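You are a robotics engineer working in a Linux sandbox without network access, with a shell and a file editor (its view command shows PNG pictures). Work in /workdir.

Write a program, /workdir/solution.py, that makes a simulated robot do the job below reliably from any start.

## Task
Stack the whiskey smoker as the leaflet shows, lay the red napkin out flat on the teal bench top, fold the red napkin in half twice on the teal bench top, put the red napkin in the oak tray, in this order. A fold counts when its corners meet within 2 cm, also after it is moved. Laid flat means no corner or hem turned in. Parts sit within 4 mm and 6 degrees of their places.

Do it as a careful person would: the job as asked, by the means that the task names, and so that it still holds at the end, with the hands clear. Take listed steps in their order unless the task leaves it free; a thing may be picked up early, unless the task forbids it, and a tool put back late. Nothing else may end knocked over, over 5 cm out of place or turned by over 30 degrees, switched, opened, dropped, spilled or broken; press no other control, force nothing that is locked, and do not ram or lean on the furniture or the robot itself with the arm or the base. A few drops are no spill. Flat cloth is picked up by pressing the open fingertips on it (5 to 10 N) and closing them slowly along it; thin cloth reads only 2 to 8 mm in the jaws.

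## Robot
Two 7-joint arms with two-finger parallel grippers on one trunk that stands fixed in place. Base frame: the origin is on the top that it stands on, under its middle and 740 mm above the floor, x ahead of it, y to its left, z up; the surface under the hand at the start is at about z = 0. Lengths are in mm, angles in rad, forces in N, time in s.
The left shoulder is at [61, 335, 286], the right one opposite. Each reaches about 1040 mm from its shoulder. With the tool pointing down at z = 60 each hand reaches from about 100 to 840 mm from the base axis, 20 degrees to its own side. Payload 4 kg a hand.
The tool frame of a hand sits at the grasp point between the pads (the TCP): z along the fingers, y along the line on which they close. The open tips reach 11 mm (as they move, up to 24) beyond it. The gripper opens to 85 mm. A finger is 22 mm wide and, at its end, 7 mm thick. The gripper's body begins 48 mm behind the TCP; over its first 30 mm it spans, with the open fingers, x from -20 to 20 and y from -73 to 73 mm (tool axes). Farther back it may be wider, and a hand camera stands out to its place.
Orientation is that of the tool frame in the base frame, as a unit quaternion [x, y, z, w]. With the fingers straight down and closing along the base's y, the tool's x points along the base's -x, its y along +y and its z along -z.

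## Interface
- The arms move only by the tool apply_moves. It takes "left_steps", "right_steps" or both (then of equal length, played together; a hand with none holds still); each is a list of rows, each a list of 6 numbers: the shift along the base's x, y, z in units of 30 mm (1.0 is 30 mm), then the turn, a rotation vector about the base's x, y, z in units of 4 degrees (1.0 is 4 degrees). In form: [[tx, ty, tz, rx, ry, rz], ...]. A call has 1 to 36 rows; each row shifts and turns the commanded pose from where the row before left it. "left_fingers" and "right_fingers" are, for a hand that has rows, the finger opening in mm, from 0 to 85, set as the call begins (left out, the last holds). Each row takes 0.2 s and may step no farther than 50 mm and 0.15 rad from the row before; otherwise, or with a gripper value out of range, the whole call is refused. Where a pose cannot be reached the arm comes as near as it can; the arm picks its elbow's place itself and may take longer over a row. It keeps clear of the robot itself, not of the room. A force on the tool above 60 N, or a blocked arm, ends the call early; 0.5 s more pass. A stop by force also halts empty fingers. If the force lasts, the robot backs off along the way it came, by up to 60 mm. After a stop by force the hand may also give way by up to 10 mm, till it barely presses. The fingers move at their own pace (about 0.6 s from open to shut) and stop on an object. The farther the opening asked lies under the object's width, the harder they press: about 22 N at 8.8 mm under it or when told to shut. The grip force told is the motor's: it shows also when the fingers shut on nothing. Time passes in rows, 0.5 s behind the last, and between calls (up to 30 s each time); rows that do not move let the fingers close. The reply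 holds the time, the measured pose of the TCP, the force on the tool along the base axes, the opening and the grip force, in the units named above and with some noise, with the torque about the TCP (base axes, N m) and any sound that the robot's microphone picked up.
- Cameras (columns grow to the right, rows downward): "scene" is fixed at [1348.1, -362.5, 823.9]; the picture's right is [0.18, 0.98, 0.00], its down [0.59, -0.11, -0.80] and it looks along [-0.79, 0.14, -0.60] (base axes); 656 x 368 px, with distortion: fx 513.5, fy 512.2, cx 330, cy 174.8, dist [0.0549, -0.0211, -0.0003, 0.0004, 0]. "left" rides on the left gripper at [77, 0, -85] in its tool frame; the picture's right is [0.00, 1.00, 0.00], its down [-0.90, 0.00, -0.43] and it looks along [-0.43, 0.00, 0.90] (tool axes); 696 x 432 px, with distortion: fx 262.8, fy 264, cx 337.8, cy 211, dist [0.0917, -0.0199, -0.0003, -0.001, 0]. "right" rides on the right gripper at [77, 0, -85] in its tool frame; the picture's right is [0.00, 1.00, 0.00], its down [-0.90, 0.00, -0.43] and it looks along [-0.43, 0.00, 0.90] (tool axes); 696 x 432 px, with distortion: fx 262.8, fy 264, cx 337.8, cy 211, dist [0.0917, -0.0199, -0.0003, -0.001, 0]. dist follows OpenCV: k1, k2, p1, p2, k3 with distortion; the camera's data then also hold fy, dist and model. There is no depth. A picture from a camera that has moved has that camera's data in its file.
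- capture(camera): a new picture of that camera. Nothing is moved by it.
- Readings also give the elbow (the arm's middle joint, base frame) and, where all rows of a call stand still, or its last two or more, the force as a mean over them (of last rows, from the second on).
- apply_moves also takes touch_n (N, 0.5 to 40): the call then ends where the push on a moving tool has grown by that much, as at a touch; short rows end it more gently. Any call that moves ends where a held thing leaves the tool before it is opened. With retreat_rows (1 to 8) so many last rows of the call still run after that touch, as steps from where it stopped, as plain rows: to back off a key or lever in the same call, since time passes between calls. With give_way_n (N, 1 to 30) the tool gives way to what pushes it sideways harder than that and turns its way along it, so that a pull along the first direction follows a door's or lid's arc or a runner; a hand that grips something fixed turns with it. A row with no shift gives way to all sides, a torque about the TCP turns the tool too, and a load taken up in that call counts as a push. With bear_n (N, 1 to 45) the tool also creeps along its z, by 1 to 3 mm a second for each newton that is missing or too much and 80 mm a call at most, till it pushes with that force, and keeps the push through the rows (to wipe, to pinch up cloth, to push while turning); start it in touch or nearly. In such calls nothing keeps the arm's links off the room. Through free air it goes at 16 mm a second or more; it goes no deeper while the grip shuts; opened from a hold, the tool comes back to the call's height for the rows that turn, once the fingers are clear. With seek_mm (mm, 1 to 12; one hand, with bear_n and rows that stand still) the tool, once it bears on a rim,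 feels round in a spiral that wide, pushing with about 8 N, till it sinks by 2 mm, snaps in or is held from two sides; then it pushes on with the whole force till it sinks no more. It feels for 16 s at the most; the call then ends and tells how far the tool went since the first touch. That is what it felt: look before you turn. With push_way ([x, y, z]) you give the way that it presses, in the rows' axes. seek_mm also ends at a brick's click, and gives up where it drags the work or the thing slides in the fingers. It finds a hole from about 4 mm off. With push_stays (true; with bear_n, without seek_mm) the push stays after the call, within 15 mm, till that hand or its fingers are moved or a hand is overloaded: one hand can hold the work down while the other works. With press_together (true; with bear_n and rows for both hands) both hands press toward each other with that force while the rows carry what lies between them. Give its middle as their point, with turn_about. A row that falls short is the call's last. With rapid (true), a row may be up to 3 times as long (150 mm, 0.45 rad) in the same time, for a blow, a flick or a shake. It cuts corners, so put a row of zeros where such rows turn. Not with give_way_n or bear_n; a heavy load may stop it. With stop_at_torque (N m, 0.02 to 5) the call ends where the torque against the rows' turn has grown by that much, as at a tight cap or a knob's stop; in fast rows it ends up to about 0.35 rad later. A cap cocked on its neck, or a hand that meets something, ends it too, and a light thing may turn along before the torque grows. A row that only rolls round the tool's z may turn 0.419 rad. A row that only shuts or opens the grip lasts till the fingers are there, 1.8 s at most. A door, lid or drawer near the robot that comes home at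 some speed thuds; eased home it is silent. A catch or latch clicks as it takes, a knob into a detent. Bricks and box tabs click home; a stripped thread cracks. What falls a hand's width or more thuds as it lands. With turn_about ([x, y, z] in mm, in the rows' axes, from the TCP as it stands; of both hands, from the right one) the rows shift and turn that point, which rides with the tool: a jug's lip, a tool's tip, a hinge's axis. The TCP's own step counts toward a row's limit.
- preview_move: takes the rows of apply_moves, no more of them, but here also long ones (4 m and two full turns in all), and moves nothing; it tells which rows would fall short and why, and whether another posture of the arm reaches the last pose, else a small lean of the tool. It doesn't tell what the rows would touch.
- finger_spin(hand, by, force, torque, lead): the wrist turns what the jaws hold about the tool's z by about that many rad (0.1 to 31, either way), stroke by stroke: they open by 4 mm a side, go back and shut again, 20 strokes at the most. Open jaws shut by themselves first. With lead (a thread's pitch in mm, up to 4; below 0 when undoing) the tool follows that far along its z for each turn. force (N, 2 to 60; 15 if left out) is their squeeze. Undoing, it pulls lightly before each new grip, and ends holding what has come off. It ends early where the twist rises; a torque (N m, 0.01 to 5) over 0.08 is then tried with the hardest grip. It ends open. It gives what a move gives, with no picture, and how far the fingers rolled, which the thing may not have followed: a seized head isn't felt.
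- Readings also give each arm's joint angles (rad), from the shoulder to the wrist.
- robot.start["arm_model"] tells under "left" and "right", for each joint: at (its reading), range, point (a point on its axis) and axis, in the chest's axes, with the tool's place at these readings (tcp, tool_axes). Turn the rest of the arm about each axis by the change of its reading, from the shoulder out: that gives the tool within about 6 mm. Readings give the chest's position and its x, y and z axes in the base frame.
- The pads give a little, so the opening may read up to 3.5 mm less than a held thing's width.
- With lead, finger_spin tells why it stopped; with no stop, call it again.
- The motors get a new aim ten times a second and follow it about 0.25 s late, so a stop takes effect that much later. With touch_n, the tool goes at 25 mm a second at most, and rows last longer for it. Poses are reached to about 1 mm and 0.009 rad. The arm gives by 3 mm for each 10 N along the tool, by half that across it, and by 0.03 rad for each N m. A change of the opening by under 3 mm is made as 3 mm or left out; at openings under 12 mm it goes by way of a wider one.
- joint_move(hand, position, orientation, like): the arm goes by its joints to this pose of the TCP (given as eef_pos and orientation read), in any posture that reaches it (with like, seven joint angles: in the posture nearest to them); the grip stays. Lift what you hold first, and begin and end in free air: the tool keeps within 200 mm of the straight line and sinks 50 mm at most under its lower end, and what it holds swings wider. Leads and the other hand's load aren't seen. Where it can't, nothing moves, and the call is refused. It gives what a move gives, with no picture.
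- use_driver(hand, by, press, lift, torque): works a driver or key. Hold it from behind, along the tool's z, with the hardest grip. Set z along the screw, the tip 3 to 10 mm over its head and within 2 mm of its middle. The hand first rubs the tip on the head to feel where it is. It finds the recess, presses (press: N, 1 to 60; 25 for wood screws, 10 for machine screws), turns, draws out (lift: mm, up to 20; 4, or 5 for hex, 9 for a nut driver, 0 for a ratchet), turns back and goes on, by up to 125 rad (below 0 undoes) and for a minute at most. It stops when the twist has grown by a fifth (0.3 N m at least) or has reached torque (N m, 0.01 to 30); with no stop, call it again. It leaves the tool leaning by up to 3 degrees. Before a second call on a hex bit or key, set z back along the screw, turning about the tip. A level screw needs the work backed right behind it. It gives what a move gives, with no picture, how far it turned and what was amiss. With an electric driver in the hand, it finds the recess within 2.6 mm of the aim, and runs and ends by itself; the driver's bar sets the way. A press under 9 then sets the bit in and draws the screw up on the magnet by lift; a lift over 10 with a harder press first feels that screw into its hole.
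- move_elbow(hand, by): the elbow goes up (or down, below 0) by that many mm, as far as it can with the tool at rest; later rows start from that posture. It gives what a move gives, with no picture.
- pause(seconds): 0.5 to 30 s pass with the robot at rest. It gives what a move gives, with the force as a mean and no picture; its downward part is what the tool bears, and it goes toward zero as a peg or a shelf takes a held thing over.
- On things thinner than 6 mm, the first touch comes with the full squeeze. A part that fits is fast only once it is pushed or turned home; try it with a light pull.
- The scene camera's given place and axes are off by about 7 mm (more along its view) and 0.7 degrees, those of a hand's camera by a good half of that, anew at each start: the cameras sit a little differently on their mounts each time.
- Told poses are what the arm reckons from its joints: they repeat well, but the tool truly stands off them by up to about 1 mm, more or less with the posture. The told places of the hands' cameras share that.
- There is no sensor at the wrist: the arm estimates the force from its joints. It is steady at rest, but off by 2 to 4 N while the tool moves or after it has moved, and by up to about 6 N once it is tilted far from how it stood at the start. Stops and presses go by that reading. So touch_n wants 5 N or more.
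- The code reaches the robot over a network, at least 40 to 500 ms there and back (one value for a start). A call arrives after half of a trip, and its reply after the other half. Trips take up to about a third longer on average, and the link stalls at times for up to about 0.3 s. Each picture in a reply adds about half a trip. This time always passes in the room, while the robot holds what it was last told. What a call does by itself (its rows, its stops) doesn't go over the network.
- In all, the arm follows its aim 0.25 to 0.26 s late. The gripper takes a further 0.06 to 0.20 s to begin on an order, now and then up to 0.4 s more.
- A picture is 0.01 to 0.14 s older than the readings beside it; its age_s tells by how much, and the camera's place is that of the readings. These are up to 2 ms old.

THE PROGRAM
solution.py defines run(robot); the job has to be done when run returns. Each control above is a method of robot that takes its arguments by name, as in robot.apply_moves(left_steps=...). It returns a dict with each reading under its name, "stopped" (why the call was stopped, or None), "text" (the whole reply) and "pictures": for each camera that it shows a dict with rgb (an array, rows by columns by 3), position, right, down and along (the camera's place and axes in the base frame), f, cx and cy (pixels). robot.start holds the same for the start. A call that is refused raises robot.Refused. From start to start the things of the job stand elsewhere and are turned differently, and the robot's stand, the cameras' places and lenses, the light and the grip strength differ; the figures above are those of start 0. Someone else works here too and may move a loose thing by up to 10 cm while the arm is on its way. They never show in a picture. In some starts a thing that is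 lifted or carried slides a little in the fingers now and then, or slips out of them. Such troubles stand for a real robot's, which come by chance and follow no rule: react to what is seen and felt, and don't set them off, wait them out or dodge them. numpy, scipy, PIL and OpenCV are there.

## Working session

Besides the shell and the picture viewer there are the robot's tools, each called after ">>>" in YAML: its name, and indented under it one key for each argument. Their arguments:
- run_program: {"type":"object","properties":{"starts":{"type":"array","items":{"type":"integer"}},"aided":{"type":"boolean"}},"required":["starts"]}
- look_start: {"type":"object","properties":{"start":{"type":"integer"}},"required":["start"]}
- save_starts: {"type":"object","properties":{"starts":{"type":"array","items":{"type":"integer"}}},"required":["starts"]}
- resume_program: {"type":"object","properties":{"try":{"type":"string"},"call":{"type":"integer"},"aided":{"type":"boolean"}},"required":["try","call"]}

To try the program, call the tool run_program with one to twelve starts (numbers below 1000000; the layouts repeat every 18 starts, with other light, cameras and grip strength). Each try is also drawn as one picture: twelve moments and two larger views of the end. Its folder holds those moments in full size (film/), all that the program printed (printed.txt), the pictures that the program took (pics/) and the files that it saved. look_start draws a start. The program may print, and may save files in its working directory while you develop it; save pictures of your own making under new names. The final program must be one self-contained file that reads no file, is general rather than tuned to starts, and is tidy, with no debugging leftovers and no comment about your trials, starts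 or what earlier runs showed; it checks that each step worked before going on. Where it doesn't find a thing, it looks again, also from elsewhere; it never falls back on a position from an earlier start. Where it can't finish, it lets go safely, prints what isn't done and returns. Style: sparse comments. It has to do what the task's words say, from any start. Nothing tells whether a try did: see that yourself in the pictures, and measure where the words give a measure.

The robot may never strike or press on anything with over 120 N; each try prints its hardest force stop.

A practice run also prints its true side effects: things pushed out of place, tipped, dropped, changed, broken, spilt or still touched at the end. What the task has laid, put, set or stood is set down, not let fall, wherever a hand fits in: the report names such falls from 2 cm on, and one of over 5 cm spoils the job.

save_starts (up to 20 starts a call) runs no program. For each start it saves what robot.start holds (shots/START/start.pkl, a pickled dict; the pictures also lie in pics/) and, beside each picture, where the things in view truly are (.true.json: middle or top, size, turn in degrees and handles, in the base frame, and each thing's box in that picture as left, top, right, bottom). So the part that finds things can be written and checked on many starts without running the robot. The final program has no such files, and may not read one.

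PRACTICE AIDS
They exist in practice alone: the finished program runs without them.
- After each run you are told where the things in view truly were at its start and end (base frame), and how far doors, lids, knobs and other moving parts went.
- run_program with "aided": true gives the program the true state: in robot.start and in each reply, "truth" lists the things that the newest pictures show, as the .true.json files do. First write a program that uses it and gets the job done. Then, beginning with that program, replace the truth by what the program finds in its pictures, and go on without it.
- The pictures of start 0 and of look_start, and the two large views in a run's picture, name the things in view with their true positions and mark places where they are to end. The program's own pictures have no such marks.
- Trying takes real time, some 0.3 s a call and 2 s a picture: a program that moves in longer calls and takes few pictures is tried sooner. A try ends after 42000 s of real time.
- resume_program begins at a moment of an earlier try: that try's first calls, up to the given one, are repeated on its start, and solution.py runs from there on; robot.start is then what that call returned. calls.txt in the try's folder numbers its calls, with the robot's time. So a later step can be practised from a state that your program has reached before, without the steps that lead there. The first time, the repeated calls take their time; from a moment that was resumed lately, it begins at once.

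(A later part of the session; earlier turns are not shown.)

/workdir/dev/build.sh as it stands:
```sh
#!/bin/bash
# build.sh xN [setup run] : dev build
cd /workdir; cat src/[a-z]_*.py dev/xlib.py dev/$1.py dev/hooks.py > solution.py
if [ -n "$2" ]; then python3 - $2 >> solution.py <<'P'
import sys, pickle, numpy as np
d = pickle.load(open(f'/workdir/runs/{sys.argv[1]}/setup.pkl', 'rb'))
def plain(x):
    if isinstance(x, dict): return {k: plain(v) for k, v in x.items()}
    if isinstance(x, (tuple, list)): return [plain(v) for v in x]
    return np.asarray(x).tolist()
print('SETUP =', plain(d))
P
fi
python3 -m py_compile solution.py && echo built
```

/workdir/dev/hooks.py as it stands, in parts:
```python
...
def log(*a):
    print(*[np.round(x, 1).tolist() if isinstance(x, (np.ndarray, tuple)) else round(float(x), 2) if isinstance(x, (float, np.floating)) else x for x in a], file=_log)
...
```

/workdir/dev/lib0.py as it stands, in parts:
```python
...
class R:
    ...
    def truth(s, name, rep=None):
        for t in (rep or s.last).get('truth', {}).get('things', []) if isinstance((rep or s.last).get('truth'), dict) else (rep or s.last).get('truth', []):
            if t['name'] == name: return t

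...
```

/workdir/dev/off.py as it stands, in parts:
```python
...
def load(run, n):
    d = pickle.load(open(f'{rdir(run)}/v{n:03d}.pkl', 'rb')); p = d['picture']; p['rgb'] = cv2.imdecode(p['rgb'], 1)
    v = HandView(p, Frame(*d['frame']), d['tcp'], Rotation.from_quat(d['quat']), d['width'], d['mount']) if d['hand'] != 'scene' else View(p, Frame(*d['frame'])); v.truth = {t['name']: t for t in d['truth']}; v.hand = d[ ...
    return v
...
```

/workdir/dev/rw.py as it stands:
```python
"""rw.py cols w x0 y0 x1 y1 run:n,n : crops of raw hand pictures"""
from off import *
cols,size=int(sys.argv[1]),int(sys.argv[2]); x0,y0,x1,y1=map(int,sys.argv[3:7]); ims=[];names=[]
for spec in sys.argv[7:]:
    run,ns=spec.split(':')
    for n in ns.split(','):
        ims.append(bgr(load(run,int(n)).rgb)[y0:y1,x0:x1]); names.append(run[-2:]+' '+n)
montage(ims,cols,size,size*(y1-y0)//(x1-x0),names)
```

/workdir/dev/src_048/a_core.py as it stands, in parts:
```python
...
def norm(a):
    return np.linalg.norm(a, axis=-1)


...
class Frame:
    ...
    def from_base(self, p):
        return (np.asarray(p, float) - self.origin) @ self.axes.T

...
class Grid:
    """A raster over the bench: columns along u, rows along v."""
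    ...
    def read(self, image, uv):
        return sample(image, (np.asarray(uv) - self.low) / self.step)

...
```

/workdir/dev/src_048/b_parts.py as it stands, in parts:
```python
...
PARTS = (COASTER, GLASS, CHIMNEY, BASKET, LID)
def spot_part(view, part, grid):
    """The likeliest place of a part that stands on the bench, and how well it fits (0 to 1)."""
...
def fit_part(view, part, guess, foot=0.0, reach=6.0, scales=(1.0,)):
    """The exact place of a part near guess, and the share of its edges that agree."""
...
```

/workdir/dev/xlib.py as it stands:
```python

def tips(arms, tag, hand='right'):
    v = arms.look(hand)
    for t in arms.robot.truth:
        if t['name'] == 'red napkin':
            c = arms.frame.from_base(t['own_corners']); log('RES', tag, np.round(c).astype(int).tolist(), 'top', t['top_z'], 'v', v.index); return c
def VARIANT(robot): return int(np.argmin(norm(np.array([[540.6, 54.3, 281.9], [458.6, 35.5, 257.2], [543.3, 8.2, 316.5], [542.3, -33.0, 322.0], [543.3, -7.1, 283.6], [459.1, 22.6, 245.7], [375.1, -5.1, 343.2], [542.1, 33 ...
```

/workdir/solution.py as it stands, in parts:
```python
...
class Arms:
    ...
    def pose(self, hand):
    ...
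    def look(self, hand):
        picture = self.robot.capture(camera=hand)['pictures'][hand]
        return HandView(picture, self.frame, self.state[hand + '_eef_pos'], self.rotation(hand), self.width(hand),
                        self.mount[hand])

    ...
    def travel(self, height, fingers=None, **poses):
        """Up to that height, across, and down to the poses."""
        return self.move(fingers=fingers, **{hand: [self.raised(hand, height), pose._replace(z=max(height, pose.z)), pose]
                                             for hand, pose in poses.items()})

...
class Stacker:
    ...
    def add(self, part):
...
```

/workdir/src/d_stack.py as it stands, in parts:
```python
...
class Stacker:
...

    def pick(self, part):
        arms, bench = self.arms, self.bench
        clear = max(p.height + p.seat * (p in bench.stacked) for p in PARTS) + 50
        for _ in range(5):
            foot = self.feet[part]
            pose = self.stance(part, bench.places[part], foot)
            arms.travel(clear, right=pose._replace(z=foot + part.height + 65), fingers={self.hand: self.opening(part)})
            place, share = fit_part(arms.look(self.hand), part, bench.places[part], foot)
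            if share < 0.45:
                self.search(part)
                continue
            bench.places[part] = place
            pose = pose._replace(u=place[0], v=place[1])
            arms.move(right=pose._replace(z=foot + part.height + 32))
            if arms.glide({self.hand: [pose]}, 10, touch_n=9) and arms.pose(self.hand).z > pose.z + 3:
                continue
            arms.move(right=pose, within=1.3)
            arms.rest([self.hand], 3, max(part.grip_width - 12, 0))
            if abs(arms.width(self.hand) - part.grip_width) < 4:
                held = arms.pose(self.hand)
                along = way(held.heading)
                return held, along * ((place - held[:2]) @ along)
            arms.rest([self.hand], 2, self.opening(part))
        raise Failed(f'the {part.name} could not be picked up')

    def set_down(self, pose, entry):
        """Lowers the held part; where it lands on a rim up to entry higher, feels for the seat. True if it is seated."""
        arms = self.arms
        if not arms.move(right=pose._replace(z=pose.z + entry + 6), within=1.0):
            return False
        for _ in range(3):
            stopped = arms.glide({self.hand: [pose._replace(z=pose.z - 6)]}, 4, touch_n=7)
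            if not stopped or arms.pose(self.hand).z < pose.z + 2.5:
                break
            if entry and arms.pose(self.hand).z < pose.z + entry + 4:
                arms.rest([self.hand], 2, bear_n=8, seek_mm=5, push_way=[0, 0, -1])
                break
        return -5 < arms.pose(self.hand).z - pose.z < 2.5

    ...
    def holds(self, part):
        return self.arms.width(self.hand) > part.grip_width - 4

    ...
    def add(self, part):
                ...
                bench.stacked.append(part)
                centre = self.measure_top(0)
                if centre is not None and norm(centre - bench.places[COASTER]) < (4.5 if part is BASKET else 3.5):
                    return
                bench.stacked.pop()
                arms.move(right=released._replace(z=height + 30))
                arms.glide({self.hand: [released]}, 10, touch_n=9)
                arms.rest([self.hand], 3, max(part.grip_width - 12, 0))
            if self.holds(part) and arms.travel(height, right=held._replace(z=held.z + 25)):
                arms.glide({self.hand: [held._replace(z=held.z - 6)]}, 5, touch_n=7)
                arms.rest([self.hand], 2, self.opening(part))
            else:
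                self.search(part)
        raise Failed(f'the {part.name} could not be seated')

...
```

```bash
cd /workdir && sed -n '100,200p' runs/049_start75/log.txt | cut -c1-150; echo ======; sed -n '40,66p;139,165p' runs/049_start70/log.txt | cut -c1-330;  echo ======; sed -n '40,112p' runs/049_start77/log.txt | cut -c1-130 | grep -v '^<\|look'
```

```text
 #73 t104 r(-283.0 -93.6 38.6 h107 p-0 r-0 s0) w52.0 g0 Fz1 {'touch_n': 9} 
 #74 t105 r(-284.0 -92.9 39.8 h107 p-0 r-0 s0) w52.0 g0 Fz-0  
 #75 t106 r(-283.9 -93.0 39.8 h107 p0 r-0 s0) w18.0 g0 Fz-0  
 #76 t108 r(-283.9 -93.0 39.8 h107 p0 r-0 s0) w52.0 g0 Fz-0  
 #77 t109 r(-283.0 -92.5 88.9 h107 p-0 r0 s0) w52.0 g0 Fz3  
  look right v022 pick
 #79 t110 r(-280.0 -95.3 56.6 h108 p0 r-0 s0) w52.0 g0 Fz1  
 #80 t112 r(-279.7 -95.1 38.9 h107 p-0 r-0 s0) w52.0 g0 Fz0 {'touch_n': 9} 
 #81 t112 r(-279.8 -94.6 39.3 h107 p-0 r0 s0) w52.0 g0 Fz1  
 #82 t114 r(-279.7 -94.5 39.2 h107 p-0 r0 s0) w17.6 g0 Fz1  
 #83 t115 r(-279.7 -94.5 39.2 h107 p-0 r0 s0) w51.6 g0 Fz1  
 #84 t117 r(-279.8 -95.0 89.1 h108 p-0 r-0 s0) w51.6 g0 Fz2  
  look right v023 pick
 #86 t118 r(-280.1 -101.5 56.1 h108 p-0 r-0 s0) w51.6 g0 Fz-0  
 #87 t119 r(-279.2 -101.6 39.4 h107 p0 r0 s0) w51.6 g0 Fz2 {'touch_n': 9} 
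 #88 t120 r(-280.6 -101.4 39.9 h107 p-0 r-0 s0) w51.6 g0 Fz1  
 #89 t122 r(-280.6 -101.3 39.9 h108 p-0 r-0 s0) w17.6 g0 Fz1  
 #90 t123 r(-280.6 -101.3 39.9 h108 p-0 r-0 s0) w51.6 g0 Fz1  
 #91 t125 r(-279.5 -100.8 89.3 h122 p-0 r0 s0) w51.6 g0 Fz3  
  look right v024 pick
 #93 t126 r(-275.4 -99.0 55.3 h122 p-0 r-0 s0) w51.6 g0 Fz-1  
 #94 t127 r(-273.8 -100.2 39.6 h122 p0 r0 s0) w51.6 g0 Fz3 {'touch_n': 9} 
 #95 t128 r(-275.2 -98.9 39.1 h122 p0 r0 s0) w51.6 g0 Fz2  
 #96 t129 r(-275.2 -98.9 40.1 h122 p0 r0 s0) w17.6 g0 Fz2  
 #97 t131 r(-275.1 -98.9 40.1 h122 p0 r0 s0) w51.6 g0 Fz2  
Traceback (most recent call last):
  File "solution.py", line 1579, in run
    _run(Counting(robot))
    ~~~~^^^^^^^^^^^^^^^^^
  File "solution.py", line 1488, in run
    Stacker(arms, bench).run(); save_setup(arms, bench); log('STACKED call', _count[0])
    ~~~~~~~~~~~~~~~~~~~~~~~~^^
  File "solution.py", line 869, in run
    self.add(part)
    ~~~~~~~~^^^^^^
  File "solution.py", line 1564, in g
    r = f(s, *a, **k)
  File "solution.py", line 844, in add
    held, offset = self.pick(part)
                   ~~~~~~~~~^^^^^^
  File "solution.py", line 1564, in g
    r = f(s, *a, **k)
  File "solution.py", line 778, in pick
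    raise Failed(f'the {part.name} could not be picked up')
<run_path>.Failed: the chip basket could not be picked up

======
 #34 t65 r(-450.2 30.3 51.4 h134 p13 r-0 s0) w58.0 g27 Fz0  
< pick 
 #35 t67 r(-262.2 78.0 82.5 h149 p13 r0 s0) w58.0 g26 Fz-1  
> set_down 7
 #36 t68 r(-264.1 77.6 75.5 h149 p13 r0 s0) w58.0 g26 Fz-3  
 #37 t70 r(-263.2 77.7 75.3 h149 p13 r-0 s0) w58.0 g27 Fz-2  
 #38 t72 r(-263.2 77.7 65.5 h149 p13 r-0 s0) w58.0 g27 Fz-1 {'touch_n': 7} in row 5 (right hand): the force on the tool changed by as muc
 #39 t89 r(-268.1 73.5 60.3 h150 p14 r0 s0) w57.6 g27 Fz5 {'bear_n': 8, 'seek_mm': 5} 
time: 89.2
left_eef_pos: [269.5, 108.9, 399.9]
left_orientation: [-0.384, 0.922, -0.018, -0.04]
left_ft_force: [-0.5, -0.1, -0.5]
left_mean force: [-0.53, -0.09, -0.35]
left_ft_torque: [0.02, -0.11, -0.07]
left_width: 85.3
left_gripper_force: 0.0
left_joint angles: [0.609, -0.021, -0.108, 1.587, -0.089, 1.58, 1.635]
left_elbow: [54.7, 339.9, 706.0]
right_eef_pos: [662.8, -188.3, 60.3]
right_orient
< set_down 
 #40 t91 r(-267.9 73.4 60.2 h150 p14 r0 s0) w79.9 g0 Fz0  
> measure_top 0
 #41 t93 r(-262.4 74.0 146.9 h149 p-1 r-0 s0) w79.9 g0 Fz-0  
 #42 t94 r(-263.1 77.4 152.2 h149 p-0 r-0 s0) w79.9 g0 Fz-2  
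  look right v014 measure_top
< measure_top [-267.4, 72.3]
 #90 t178 r(-162.1 -98.7 44.6 h148 p-0 r-0 s0) w17.3 g24 Fz1  
< pick 
 #91 t181 r(-326.1 73.4 172.8 h144 p-0 r1 s0) w17.3 g23 Fz-2  
> set_down 10
 #92 t183 r(-327.4 73.9 165.6 h144 p-1 r-0 s0) w17.3 g24 Fz1  
 #93 t184 r(-328.0 74.6 160.3 h144 p-0 r-0 s0) w17.3 g24 Fz-1 {'touch_n': 7} in row 5 (right hand): the force on the tool changed by as muc
 #94 t203 r(-331.2 71.6 148.8 h144 p0 r-0 s0) w17.3 g24 Fz7 {'bear_n': 8, 'seek_mm': 5} 
time: 202.6
left_eef_pos: [269.5, 108.9, 399.9]
left_orientation: [-0.384, 0.922, -0.018, -0.04]
left_ft_force: [-0.5, 0.4, -0.6]
left_mean force: [-0.54, 0.46, -0.56]
left_ft_torque: [-0.09, -0.09, -0.06]
left_width: 85.3
left_gripper_force: 0.0
left_joint angles: [0.609, -0.021, -0.108, 1.587, -0.089, 1.58, 1.635]
left_elbow: [54.7, 339.9, 706.0]
right_eef_pos: [706.3, -234.1, 148.8]
right_orien
< set_down 
 #95 t205 r(-331.3 71.2 148.6 h144 p0 r-0 s0) w39.6 g0 Fz0  
> measure_top 0
 #96 t206 r(-327.0 71.0 206.3 h144 p-0 r0 s0) w39.6 g0 Fz-1  
 #97 t208 r(-327.3 72.9 211.8 h144 p0 r-0 s0) w39.6 g0 Fz-2  
  look right v026 measure_top
< measure_top [-330.5, 71.4]
 #99 t209 r(-331.4 71.2 203.2 h144 p0 r-0 s0) w39.6 g0 Fz-3  
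======
 #34 t52 r(-302.1 114.6 49.8 h148 p7 r0 s0) w58.0 g30 Fz0  
 #35 t54 r(-297.5 -33.5 81.3 h140 p6 r-0 s0) w57.5 g30 Fz-2  
> set_down 7
 #36 t55 r(-297.2 -32.2 73.9 h140 p7 r-0 s0) w57.5 g30 Fz-2  
 #37 t56 r(-297.8 -33.8 73.9 h140 p6 r0 s0) w57.5 g30 Fz-2  
 #38 t58 r(-297.8 -32.9 64.2 h140 p7 r0 s0) w57.5 g30 Fz1 {'touch_n': 7} in row 5 (right hand): the force on the tool changed by a
 #39 t75 r(-303.4 -35.8 63.9 h143 p7 r-0 s0) w57.5 g30 Fz8 {'bear_n': 8, 'seek_mm': 5} 
time: 74.8
left_eef_pos: [270.0, 109.6, 400.5]
left_orientation: [-0.383, 0.923, -0.015, -0.043]
left_ft_force: [0.5, -1.9, -0.5]
left_mean force: [0.38, -1.94, -0.57]
left_ft_torque: [0.18, 0.05, -0.05]
left_width: 85.3
left_gripper_force: 0.1
left_joint angles: [0.59, -0.016, -0.12, 1.58, -0.091, 1.59, 1.644]
left_elbow: [57.1, 338.1, 707.2]
right_eef_pos: [607.6, -292.5, 63.9]
right_orientation
 #40 t76 r(-302.0 111.7 68.6 h148 p6 r0 s0) w57.5 g30 Fz-1  
 #41 t77 r(-302.3 114.4 74.2 h148 p7 r1 s0) w57.5 g30 Fz-3  
 #42 t79 r(-303.0 114.3 53.2 h148 p7 r0 s0) w57.5 g30 Fz0 {'touch_n': 7} in row 7 (right hand): the force on the tool changed by a
 #43 t81 r(-303.0 114.4 53.1 h148 p7 r0 s0) w80.0 g0 Fz-0  
> measure_top 6.89
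 #44 t83 r(-297.0 -33.6 93.3 h140 p7 r-0 s0) w80.0 g0 Fz0  
> pick
 #46 t85 r(-302.6 115.1 131.4 h148 p7 r0 s0) w80.0 g0 Fz-0  
 #48 t86 r(-301.9 111.5 96.7 h148 p7 r-0 s0) w80.0 g0 Fz-0  
 #49 t88 r(-301.2 112.4 51.1 h148 p7 r-0 s0) w80.0 g0 Fz0 {'touch_n': 9} 
 #50 t89 r(-301.2 112.4 51.5 h148 p7 r-0 s0) w80.0 g0 Fz0  
 #51 t91 r(-301.4 112.5 51.9 h148 p7 r0 s0) w57.5 g30 Fz2  
 #52 t92 r(-300.8 -37.3 84.4 h139 p7 r-0 s0) w60.5 g30 Fz4  
> set_down 7
 #53 t93 r(-299.5 -34.6 82.1 h140 p7 r-0 s0) w59.6 g31 Fz12  
 #54 t94 r(-302.4 -36.8 77.0 h139 p7 r-0 s0) w57.5 g30 Fz14  
 #55 t95 r(-302.5 -36.9 76.9 h139 p7 r-0 s0) w57.5 g29 Fz15  
 #56 t96 r(-302.5 -36.9 76.8 h140 p7 r-0 s0) w57.5 g30 Fz17  
 #57 t97 r(-302.3 -38.9 76.7 h140 p7 r0 s0) w57.5 g30 Fz0 {'touch_n': 7} in row 2 (right hand): the force on the tool changed by a
 #58 t98 r(-303.1 -38.5 77.1 h139 p6 r1 s0) w57.5 g29 Fz-0 {'touch_n': 7} in row 3 (right hand): the force on the tool changed by 
 #59 t99 r(-302.8 -40.2 77.2 h139 p6 r0 s0) w57.5 g30 Fz0 {'touch_n': 7} in row 2 (right hand): the force on the tool changed by a
 #60 t101 r(-301.2 112.9 77.0 h148 p7 r0 s0) w57.5 g30 Fz-2  
 #61 t103 r(-301.9 112.9 64.1 h148 p7 r0 s0) w57.5 g30 Fz-1 {'touch_n': 7} in row 5 (right hand): the force on the tool changed by
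 #62 t104 r(-301.9 112.9 64.0 h148 p7 r0 s0) w80.0 g0 Fz-1  
> measure_top 6.36
 #63 t106 r(-301.1 -38.5 92.9 h140 p6 r-0 s0) w80.0 g0 Fz1  
> pick
 #65 t108 r(-300.7 112.9 131.5 h148 p6 r0 s0) w80.0 g0 Fz-0  
> search
 #67 t110 r(-246.2 22.5 299.7 h148 p8 r-0 s0) w84.8 g0 Fz0  
 #69 t113 r(-326.8 144.2 130.6 h148 p13 r0 s0) w80.0 g0 Fz-1  
 #71 t114 r(-326.3 144.7 98.2 h147 p14 r-0 s0) w80.0 g0 Fz0  
 #72 t116 r(-327.0 144.2 51.4 h147 p14 r-0 s0) w80.0 g0 Fz-1 {'touch_n': 9} 
 #73 t117 r(-327.3 144.8 52.2 h148 p14 r0 s0) w80.0 g0 Fz-1  
 #74 t119 r(-327.1 144.9 52.1 h148 p14 r0 s0) w58.4 g30 Fz-0  
 #75 t121 r(-301.8 -38.4 83.3 h139 p14 r-0 s0) w58.4 g30 Fz-2  
> set_down 7
 #76 t122 r(-301.7 -36.8 76.1 h139 p14 r0 s0) w58.4 g30 Fz-1  
 #77 t123 r(-301.1 -37.4 62.7 h139 p14 r-0 s0) w58.4 g30 Fz0 {'touch_n': 7} in row 5 (right hand): the force on the tool changed b
 #78 t124 r(-301.1 -37.3 62.7 h139 p14 r-0 s0) w80.8 g0 Fz0  
```

```bash
cd /workdir/dev && sed -n '84,100p' ../runs/049_start75/log.txt | cut -c1-150; python3 - <<'P'
from off import *
for n in range(1,25):
    v=load('049_start75',n); t=v.truth.get('chip basket')
    if t: print(n, np.round(v.frame.from_base(t['centre'])).tolist(), np.round(t['centre']).tolist(), end='; ')
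P
python3 rw.py 2 696 0 0 696 432 049_start75:20,21,22,24
```

```text
> add
> measure_top 0.0
 #61 t91 r(-327.8 23.7 179.7 h142 p0 r-0 s0) w64.0 g0 Fz-2  
  look right v019 measure_top
< measure_top [-326.4, 25.0]
> pick
 #63 t93 r(-291.9 -91.5 88.8 h121 p-0 r0 s0) w52.0 g0 Fz0  
  look right v020 pick
 #65 t94 r(-289.1 -89.3 57.1 h121 p0 r0 s0) w52.0 g0 Fz1  
 #66 t96 r(-289.1 -91.0 38.5 h122 p0 r0 s0) w52.0 g0 Fz-0 {'touch_n': 9} 
 #67 t96 r(-289.2 -89.7 39.6 h121 p0 r-0 s0) w52.0 g0 Fz-1  
 #68 t98 r(-289.0 -89.7 39.4 h121 p0 r-0 s0) w18.0 g0 Fz-1  
 #69 t100 r(-289.0 -89.7 39.4 h121 p0 r-0 s0) w52.0 g0 Fz-1  
 #70 t102 r(-289.2 -89.6 88.5 h107 p-0 r0 s0) w52.0 g0 Fz2  
  look right v021 pick
 #72 t102 r(-284.3 -92.6 56.8 h107 p0 r0 s0) w52.0 g0 Fz1  
 #73 t104 r(-283.0 -93.6 38.6 h107 p-0 r-0 s0) w52.0 g0 Fz1 {'touch_n': 9} 
1 [-324.0, 562.0, 12.0] [562.0, -324.0, 12.0]; 2 [-324.0, 562.0, 12.0] [562.0, -324.0, 12.0]; 3 [-324.0, 562.0, 12.0] [562.0, -324.0, 12.0]; 4 [-324.0, 562.0, 12.0] [562.0, -324.0, 12.0]; 5 [-324.0, 562.0, 12.0] [562.0, -324.0, 12.0]; 6 [-324.0, 562.0, 12.0] [562.0, -324.0, 12.0]; 7 [-324.0, 562.0, 12.0] [562.0, -324.0, 12.0]; 8 [-324.0, 562.0, 12.0] [562.0, -324.0, 12.0]; 9 [-324.0, 562.0, 12.0] [562.0, -324.0, 12.0]; 10 [-324.0, 562.0, 12.0] [562.0, -324.0, 12.0]; 11 [-324.0, 562.0, 12.0] [562.0, -324.0, 12.0]; 12 [-294.0, -91.0, 12.0] [562.0, -324.0, 12.0]; 13 [-294.0, -91.0, 12.0] [562.0, -324.0, 12.0]; 14 [-294.0, -91.0, 12.0] [562.0, -324.0, 12.0]; 15 [-294.0, -91.0, 12.0] [562.0, -324.0, 12.0]; 16 [-294.0, -91.0, 12.0] [562.0, -324.0, 12.0]; 17 [-294.0, -91.0, 12.0] [562.0, -324.0, 12.0]; 18 [-294.0, -91.0, 12.0] [562.0, -324.0, 12.0]; 19 [-294.0, -91.0, 12.0] [562.0, -324.0, 12.0]; 20 [-283.0, -86.0, 12.0] [558.0, -312.0, 12.0]; 21 [-239.0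, -60.0, 12.0] [545.0, -263.0, 12.0]; 22 [-239.0, -60.0, 12.0] [545.0, -263.0, 12.0]; 23 [-239.0, -60.0, 12.0] [545.0, -263.0, 12.0]; 24 [-239.0, -60.0, 12.0] [545.0, -263.0, 12.0]; 
```

View /workdir/view/a.png

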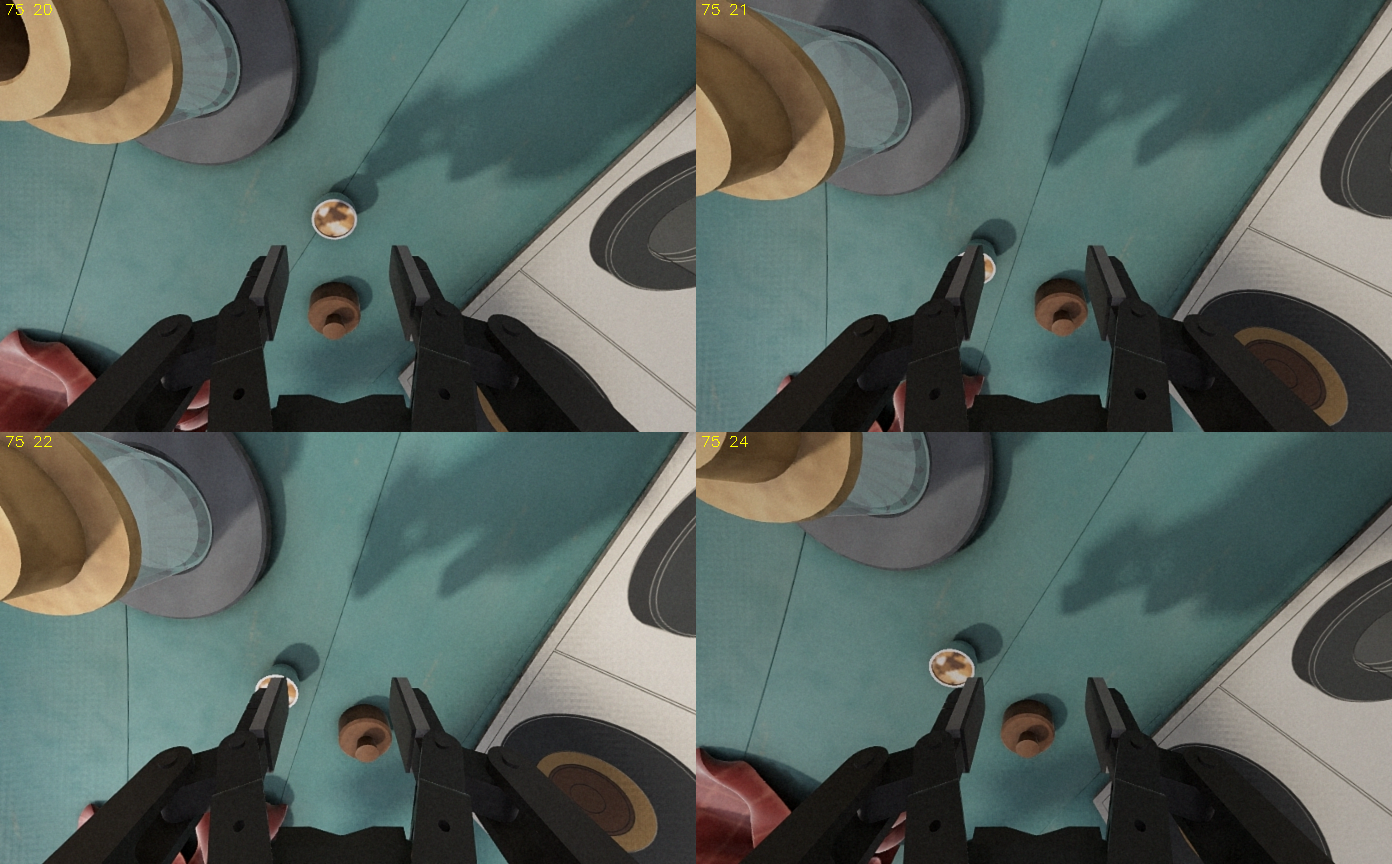

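```bash
cd /workdir/dev && cat > t30.py <<'P'
from off import *
import re
res={p.name:[] for p in PARTS}
for d in sorted(glob.glob('/workdir/runs/04[79]_*')):
    run=d.split('/')[-1]; L=open(d+'/log.txt').read()
    for n in re.findall(r'look right v(\d+) pick',L):
        v=load(run,int(n)); tcp=v.frame.from_base(v.tcp)
        cands=[(norm(v.frame.from_base(v.truth[p.name]['centre'])[:2]-tcp[:2]),p) for p in PARTS[1:] if p.name in v.truth and abs(tcp[2]-p.height-65)<3]
        if not cands: continue
        dist,p=min(cands,key=lambda c:c[0]); true=v.frame.from_base(v.truth[p.name]['centre'])[:2]
        place,share=fit_part(v,p,tcp[:2])
        s,score=spot_part(v,p,Grid(place-70,place+70,2.0))
        res[p.name].append((run[-2:],int(n),round(dist),round(norm(place-true),1),round(share,2),round(norm(s-true)),round(float(score),2)))
for k,r in res.items():
    print(k); good=[x for x in r if x[3]<2]
    if good: print('  good',len(good),'share min',min(x[4] for x in good),'spot err max',max(x[5] for x in good),'score',sorted(x[6] for x in good)[:5])
    print('  bad',[x for x in r if x[3]>=2])
P
python3 t30.py
```

```text
slate coaster
  bad []
tasting glass
  good 29 share min 0.83 spot err max 24 score [0.79, 0.98, 0.99, 0.99, 0.99]
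  bad [('59', 14, 70, np.float64(64.4), np.float64(0.31), 25, 0.16), ('77', 17, 40, np.float64(43.7), np.float64(0.36), 9, 1.0)]
smoker chimney
  good 27 share min 0.54 spot err max 5 score [0.85, 0.91, 0.91, 0.93, 0.95]
  bad [('54', 24, 2, np.float64(2.3), np.float64(0.54), 5, 0.9), ('54', 26, 1, np.float64(2.0), np.float64(0.55), 4, 0.9), ('64', 18, 57, np.float64(53.2), np.float64(0.4), 4, 0.61), ('70', 17, 56, np.float64(54.8), np.float64(0.31), 8, 0.64)]
chip basket
  good 24 share min 0.58 spot err max 3 score [0.87, 0.91, 0.94, 0.95, 1.0]
  bad [('63', 21, 69, np.float64(69.2), np.float64(0.14), 2, 0.48), ('71', 20, 57, np.float64(60.0), np.float64(0.32), 74, 0.0), ('75', 20, 11, np.float64(7.9), np.float64(0.83), 8, 1.0), ('75', 21, 58, np.float64(56.2), np.float64(0.51), 63, 0.05), ('75', 22, 55, np.float64(52.6), np.float64(0.44), 108, 0.0), ('75', 23, 54, np.float64(57.4), np.float64(0.51), 59, 0.0), ('75', 24, 58, np.float64(51.9), np.float64(0.57), 67, 0.13)]
smoker lid
  good 23 share min 0.62 spot err max 3 score [0.9, 0.91, 0.91, 0.92, 0.92]
  bad [('61', 23, 48, np.float64(53.6), np.float64(0.33), 22, 0.51), ('68', 23, 1, np.float64(2.0), np.float64(0.53), 2, 0.97)]
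```

```bash
cd /workdir && python3 - <<'P'
def sub(path, old, new):
    s=open(path).read(); assert s.count(old)==1,(path,old,s.count(old)); open(path,'w').write(s.replace(old,new))
f='src/d_stack.py'
sub(f, """    def pick(self, part):
""", """    def sight(self, part):
        \"\"\"The exact place of a loose part under the hand, if both its edges and its colour are there.\"\"\"
        view, foot = self.arms.look(self.hand), self.feet[part]
        place, share = fit_part(view, part, self.bench.places[part], foot)
        rough, score = spot_part(view, part, Grid(place - 70, place + 70, 2.0))
        return place if share > 0.45 and (foot or score > 0.3 and norm(rough - place) < 30) else None

    def pick(self, part):
""")
sub(f, """        for _ in range(5):
            foot = self.feet[part]
""", """        for _ in range(7):
            foot = self.feet[part]
""")
sub(f, """            place, share = fit_part(arms.look(self.hand), part, bench.places[part], foot)
            if share < 0.45:
""", """            place = self.sight(part)
            if place is None:
""")
sub(f, """            if not stopped or arms.pose(self.hand).z < pose.z + 2.5:
                break
            if entry and arms.pose(self.hand).z < pose.z + entry + 4:
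""", """            if not stopped or arms.pose(self.hand).z < pose.z + entry - 2:
                break
            if arms.pose(self.hand).z < pose.z + entry + 4:
""")
sub(f, "return -5 < arms.pose(self.hand).z - pose.z < 2.5", "return -5 < arms.pose(self.hand).z - pose.z < entry - 2")
sub(f, """            if self.holds(part) and arms.travel(height, right=held._replace(z=held.z + 25)):
""", """            height = max(height, arms.pose(self.hand).z + entry + 10)
            if self.holds(part) and arms.travel(height, right=held._replace(z=held.z + 25)):
""")
P
sed -i '1i LIMIT = 540' dev/x20.py; dev/build.sh x20; python3 -m pyflakes solution.py 2>&1 | head
```

```text
built
python3.13: No module named pyflakes
```

```bash
cd /workdir && cat > dev/names.py <<'P'
"""undefined globals and unknown attribute names in solution.py"""
import ast, builtins, symtable, sys
src = open('/workdir/solution.py').read()
top = symtable.symtable(src, 's', 'exec')
defined = {s.get_name() for s in top.get_symbols() if s.is_assigned() or s.is_imported() or s.is_namespace()} | set(dir(builtins))
used = set()
def walk(t):
    for s in t.get_symbols():
        if s.is_referenced() and (s.is_global() or t is top): used.add(s.get_name())
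    for c in t.get_children(): walk(c)
walk(top)
print('undefined:', sorted(used - defined), 'unused:', sorted(n for n in defined - used - set(dir(builtins)) if n != 'run'))
tree = ast.parse(src)
defs = {n.name for n in ast.walk(tree) if isinstance(n, ast.FunctionDef)} | {n.attr for n in ast.walk(tree) if isinstance(n, ast.Attribute) and isinstance(n.ctx, ast.Store)} | {n.id for c in ast.walk(tree) if isinstance(c, ast.ClassDef) for a in c.body if isinstance(a, ast.Assign) for n in ast.walk(a) if isinstance(n, ast.Name)}
loads = {n.attr for n in ast.walk(tree) if isinstance(n, ast.Attribute) and isinstance(n.value, ast.Name) and n.value.id in ('self', 'arms', 'bench', 'cloth', 'folder', 'spreader', 'f', 's')}
every = {n.attr for n in ast.walk(tree) if isinstance(n, ast.Attribute) and isinstance(n.ctx, ast.Load)} | used
print('unknown attrs:', sorted(loads - defs), 'unused defs:', sorted(d for d in defs - every if not d.startswith('_') and len(d) > 2))
P
echo 'python3 dev/names.py' >> dev/build.sh; dev/build.sh x20
```

```text
built
undefined: ['SETUP'] unused: ['os', 'restore', 'time', 'tips', 'truth_corners']
unknown attrs: [] unused defs: ['cost', 'make', 'misses', 'pusher', 'restore', 'shifted', 'tips', 'truth_corners', 'view']
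```

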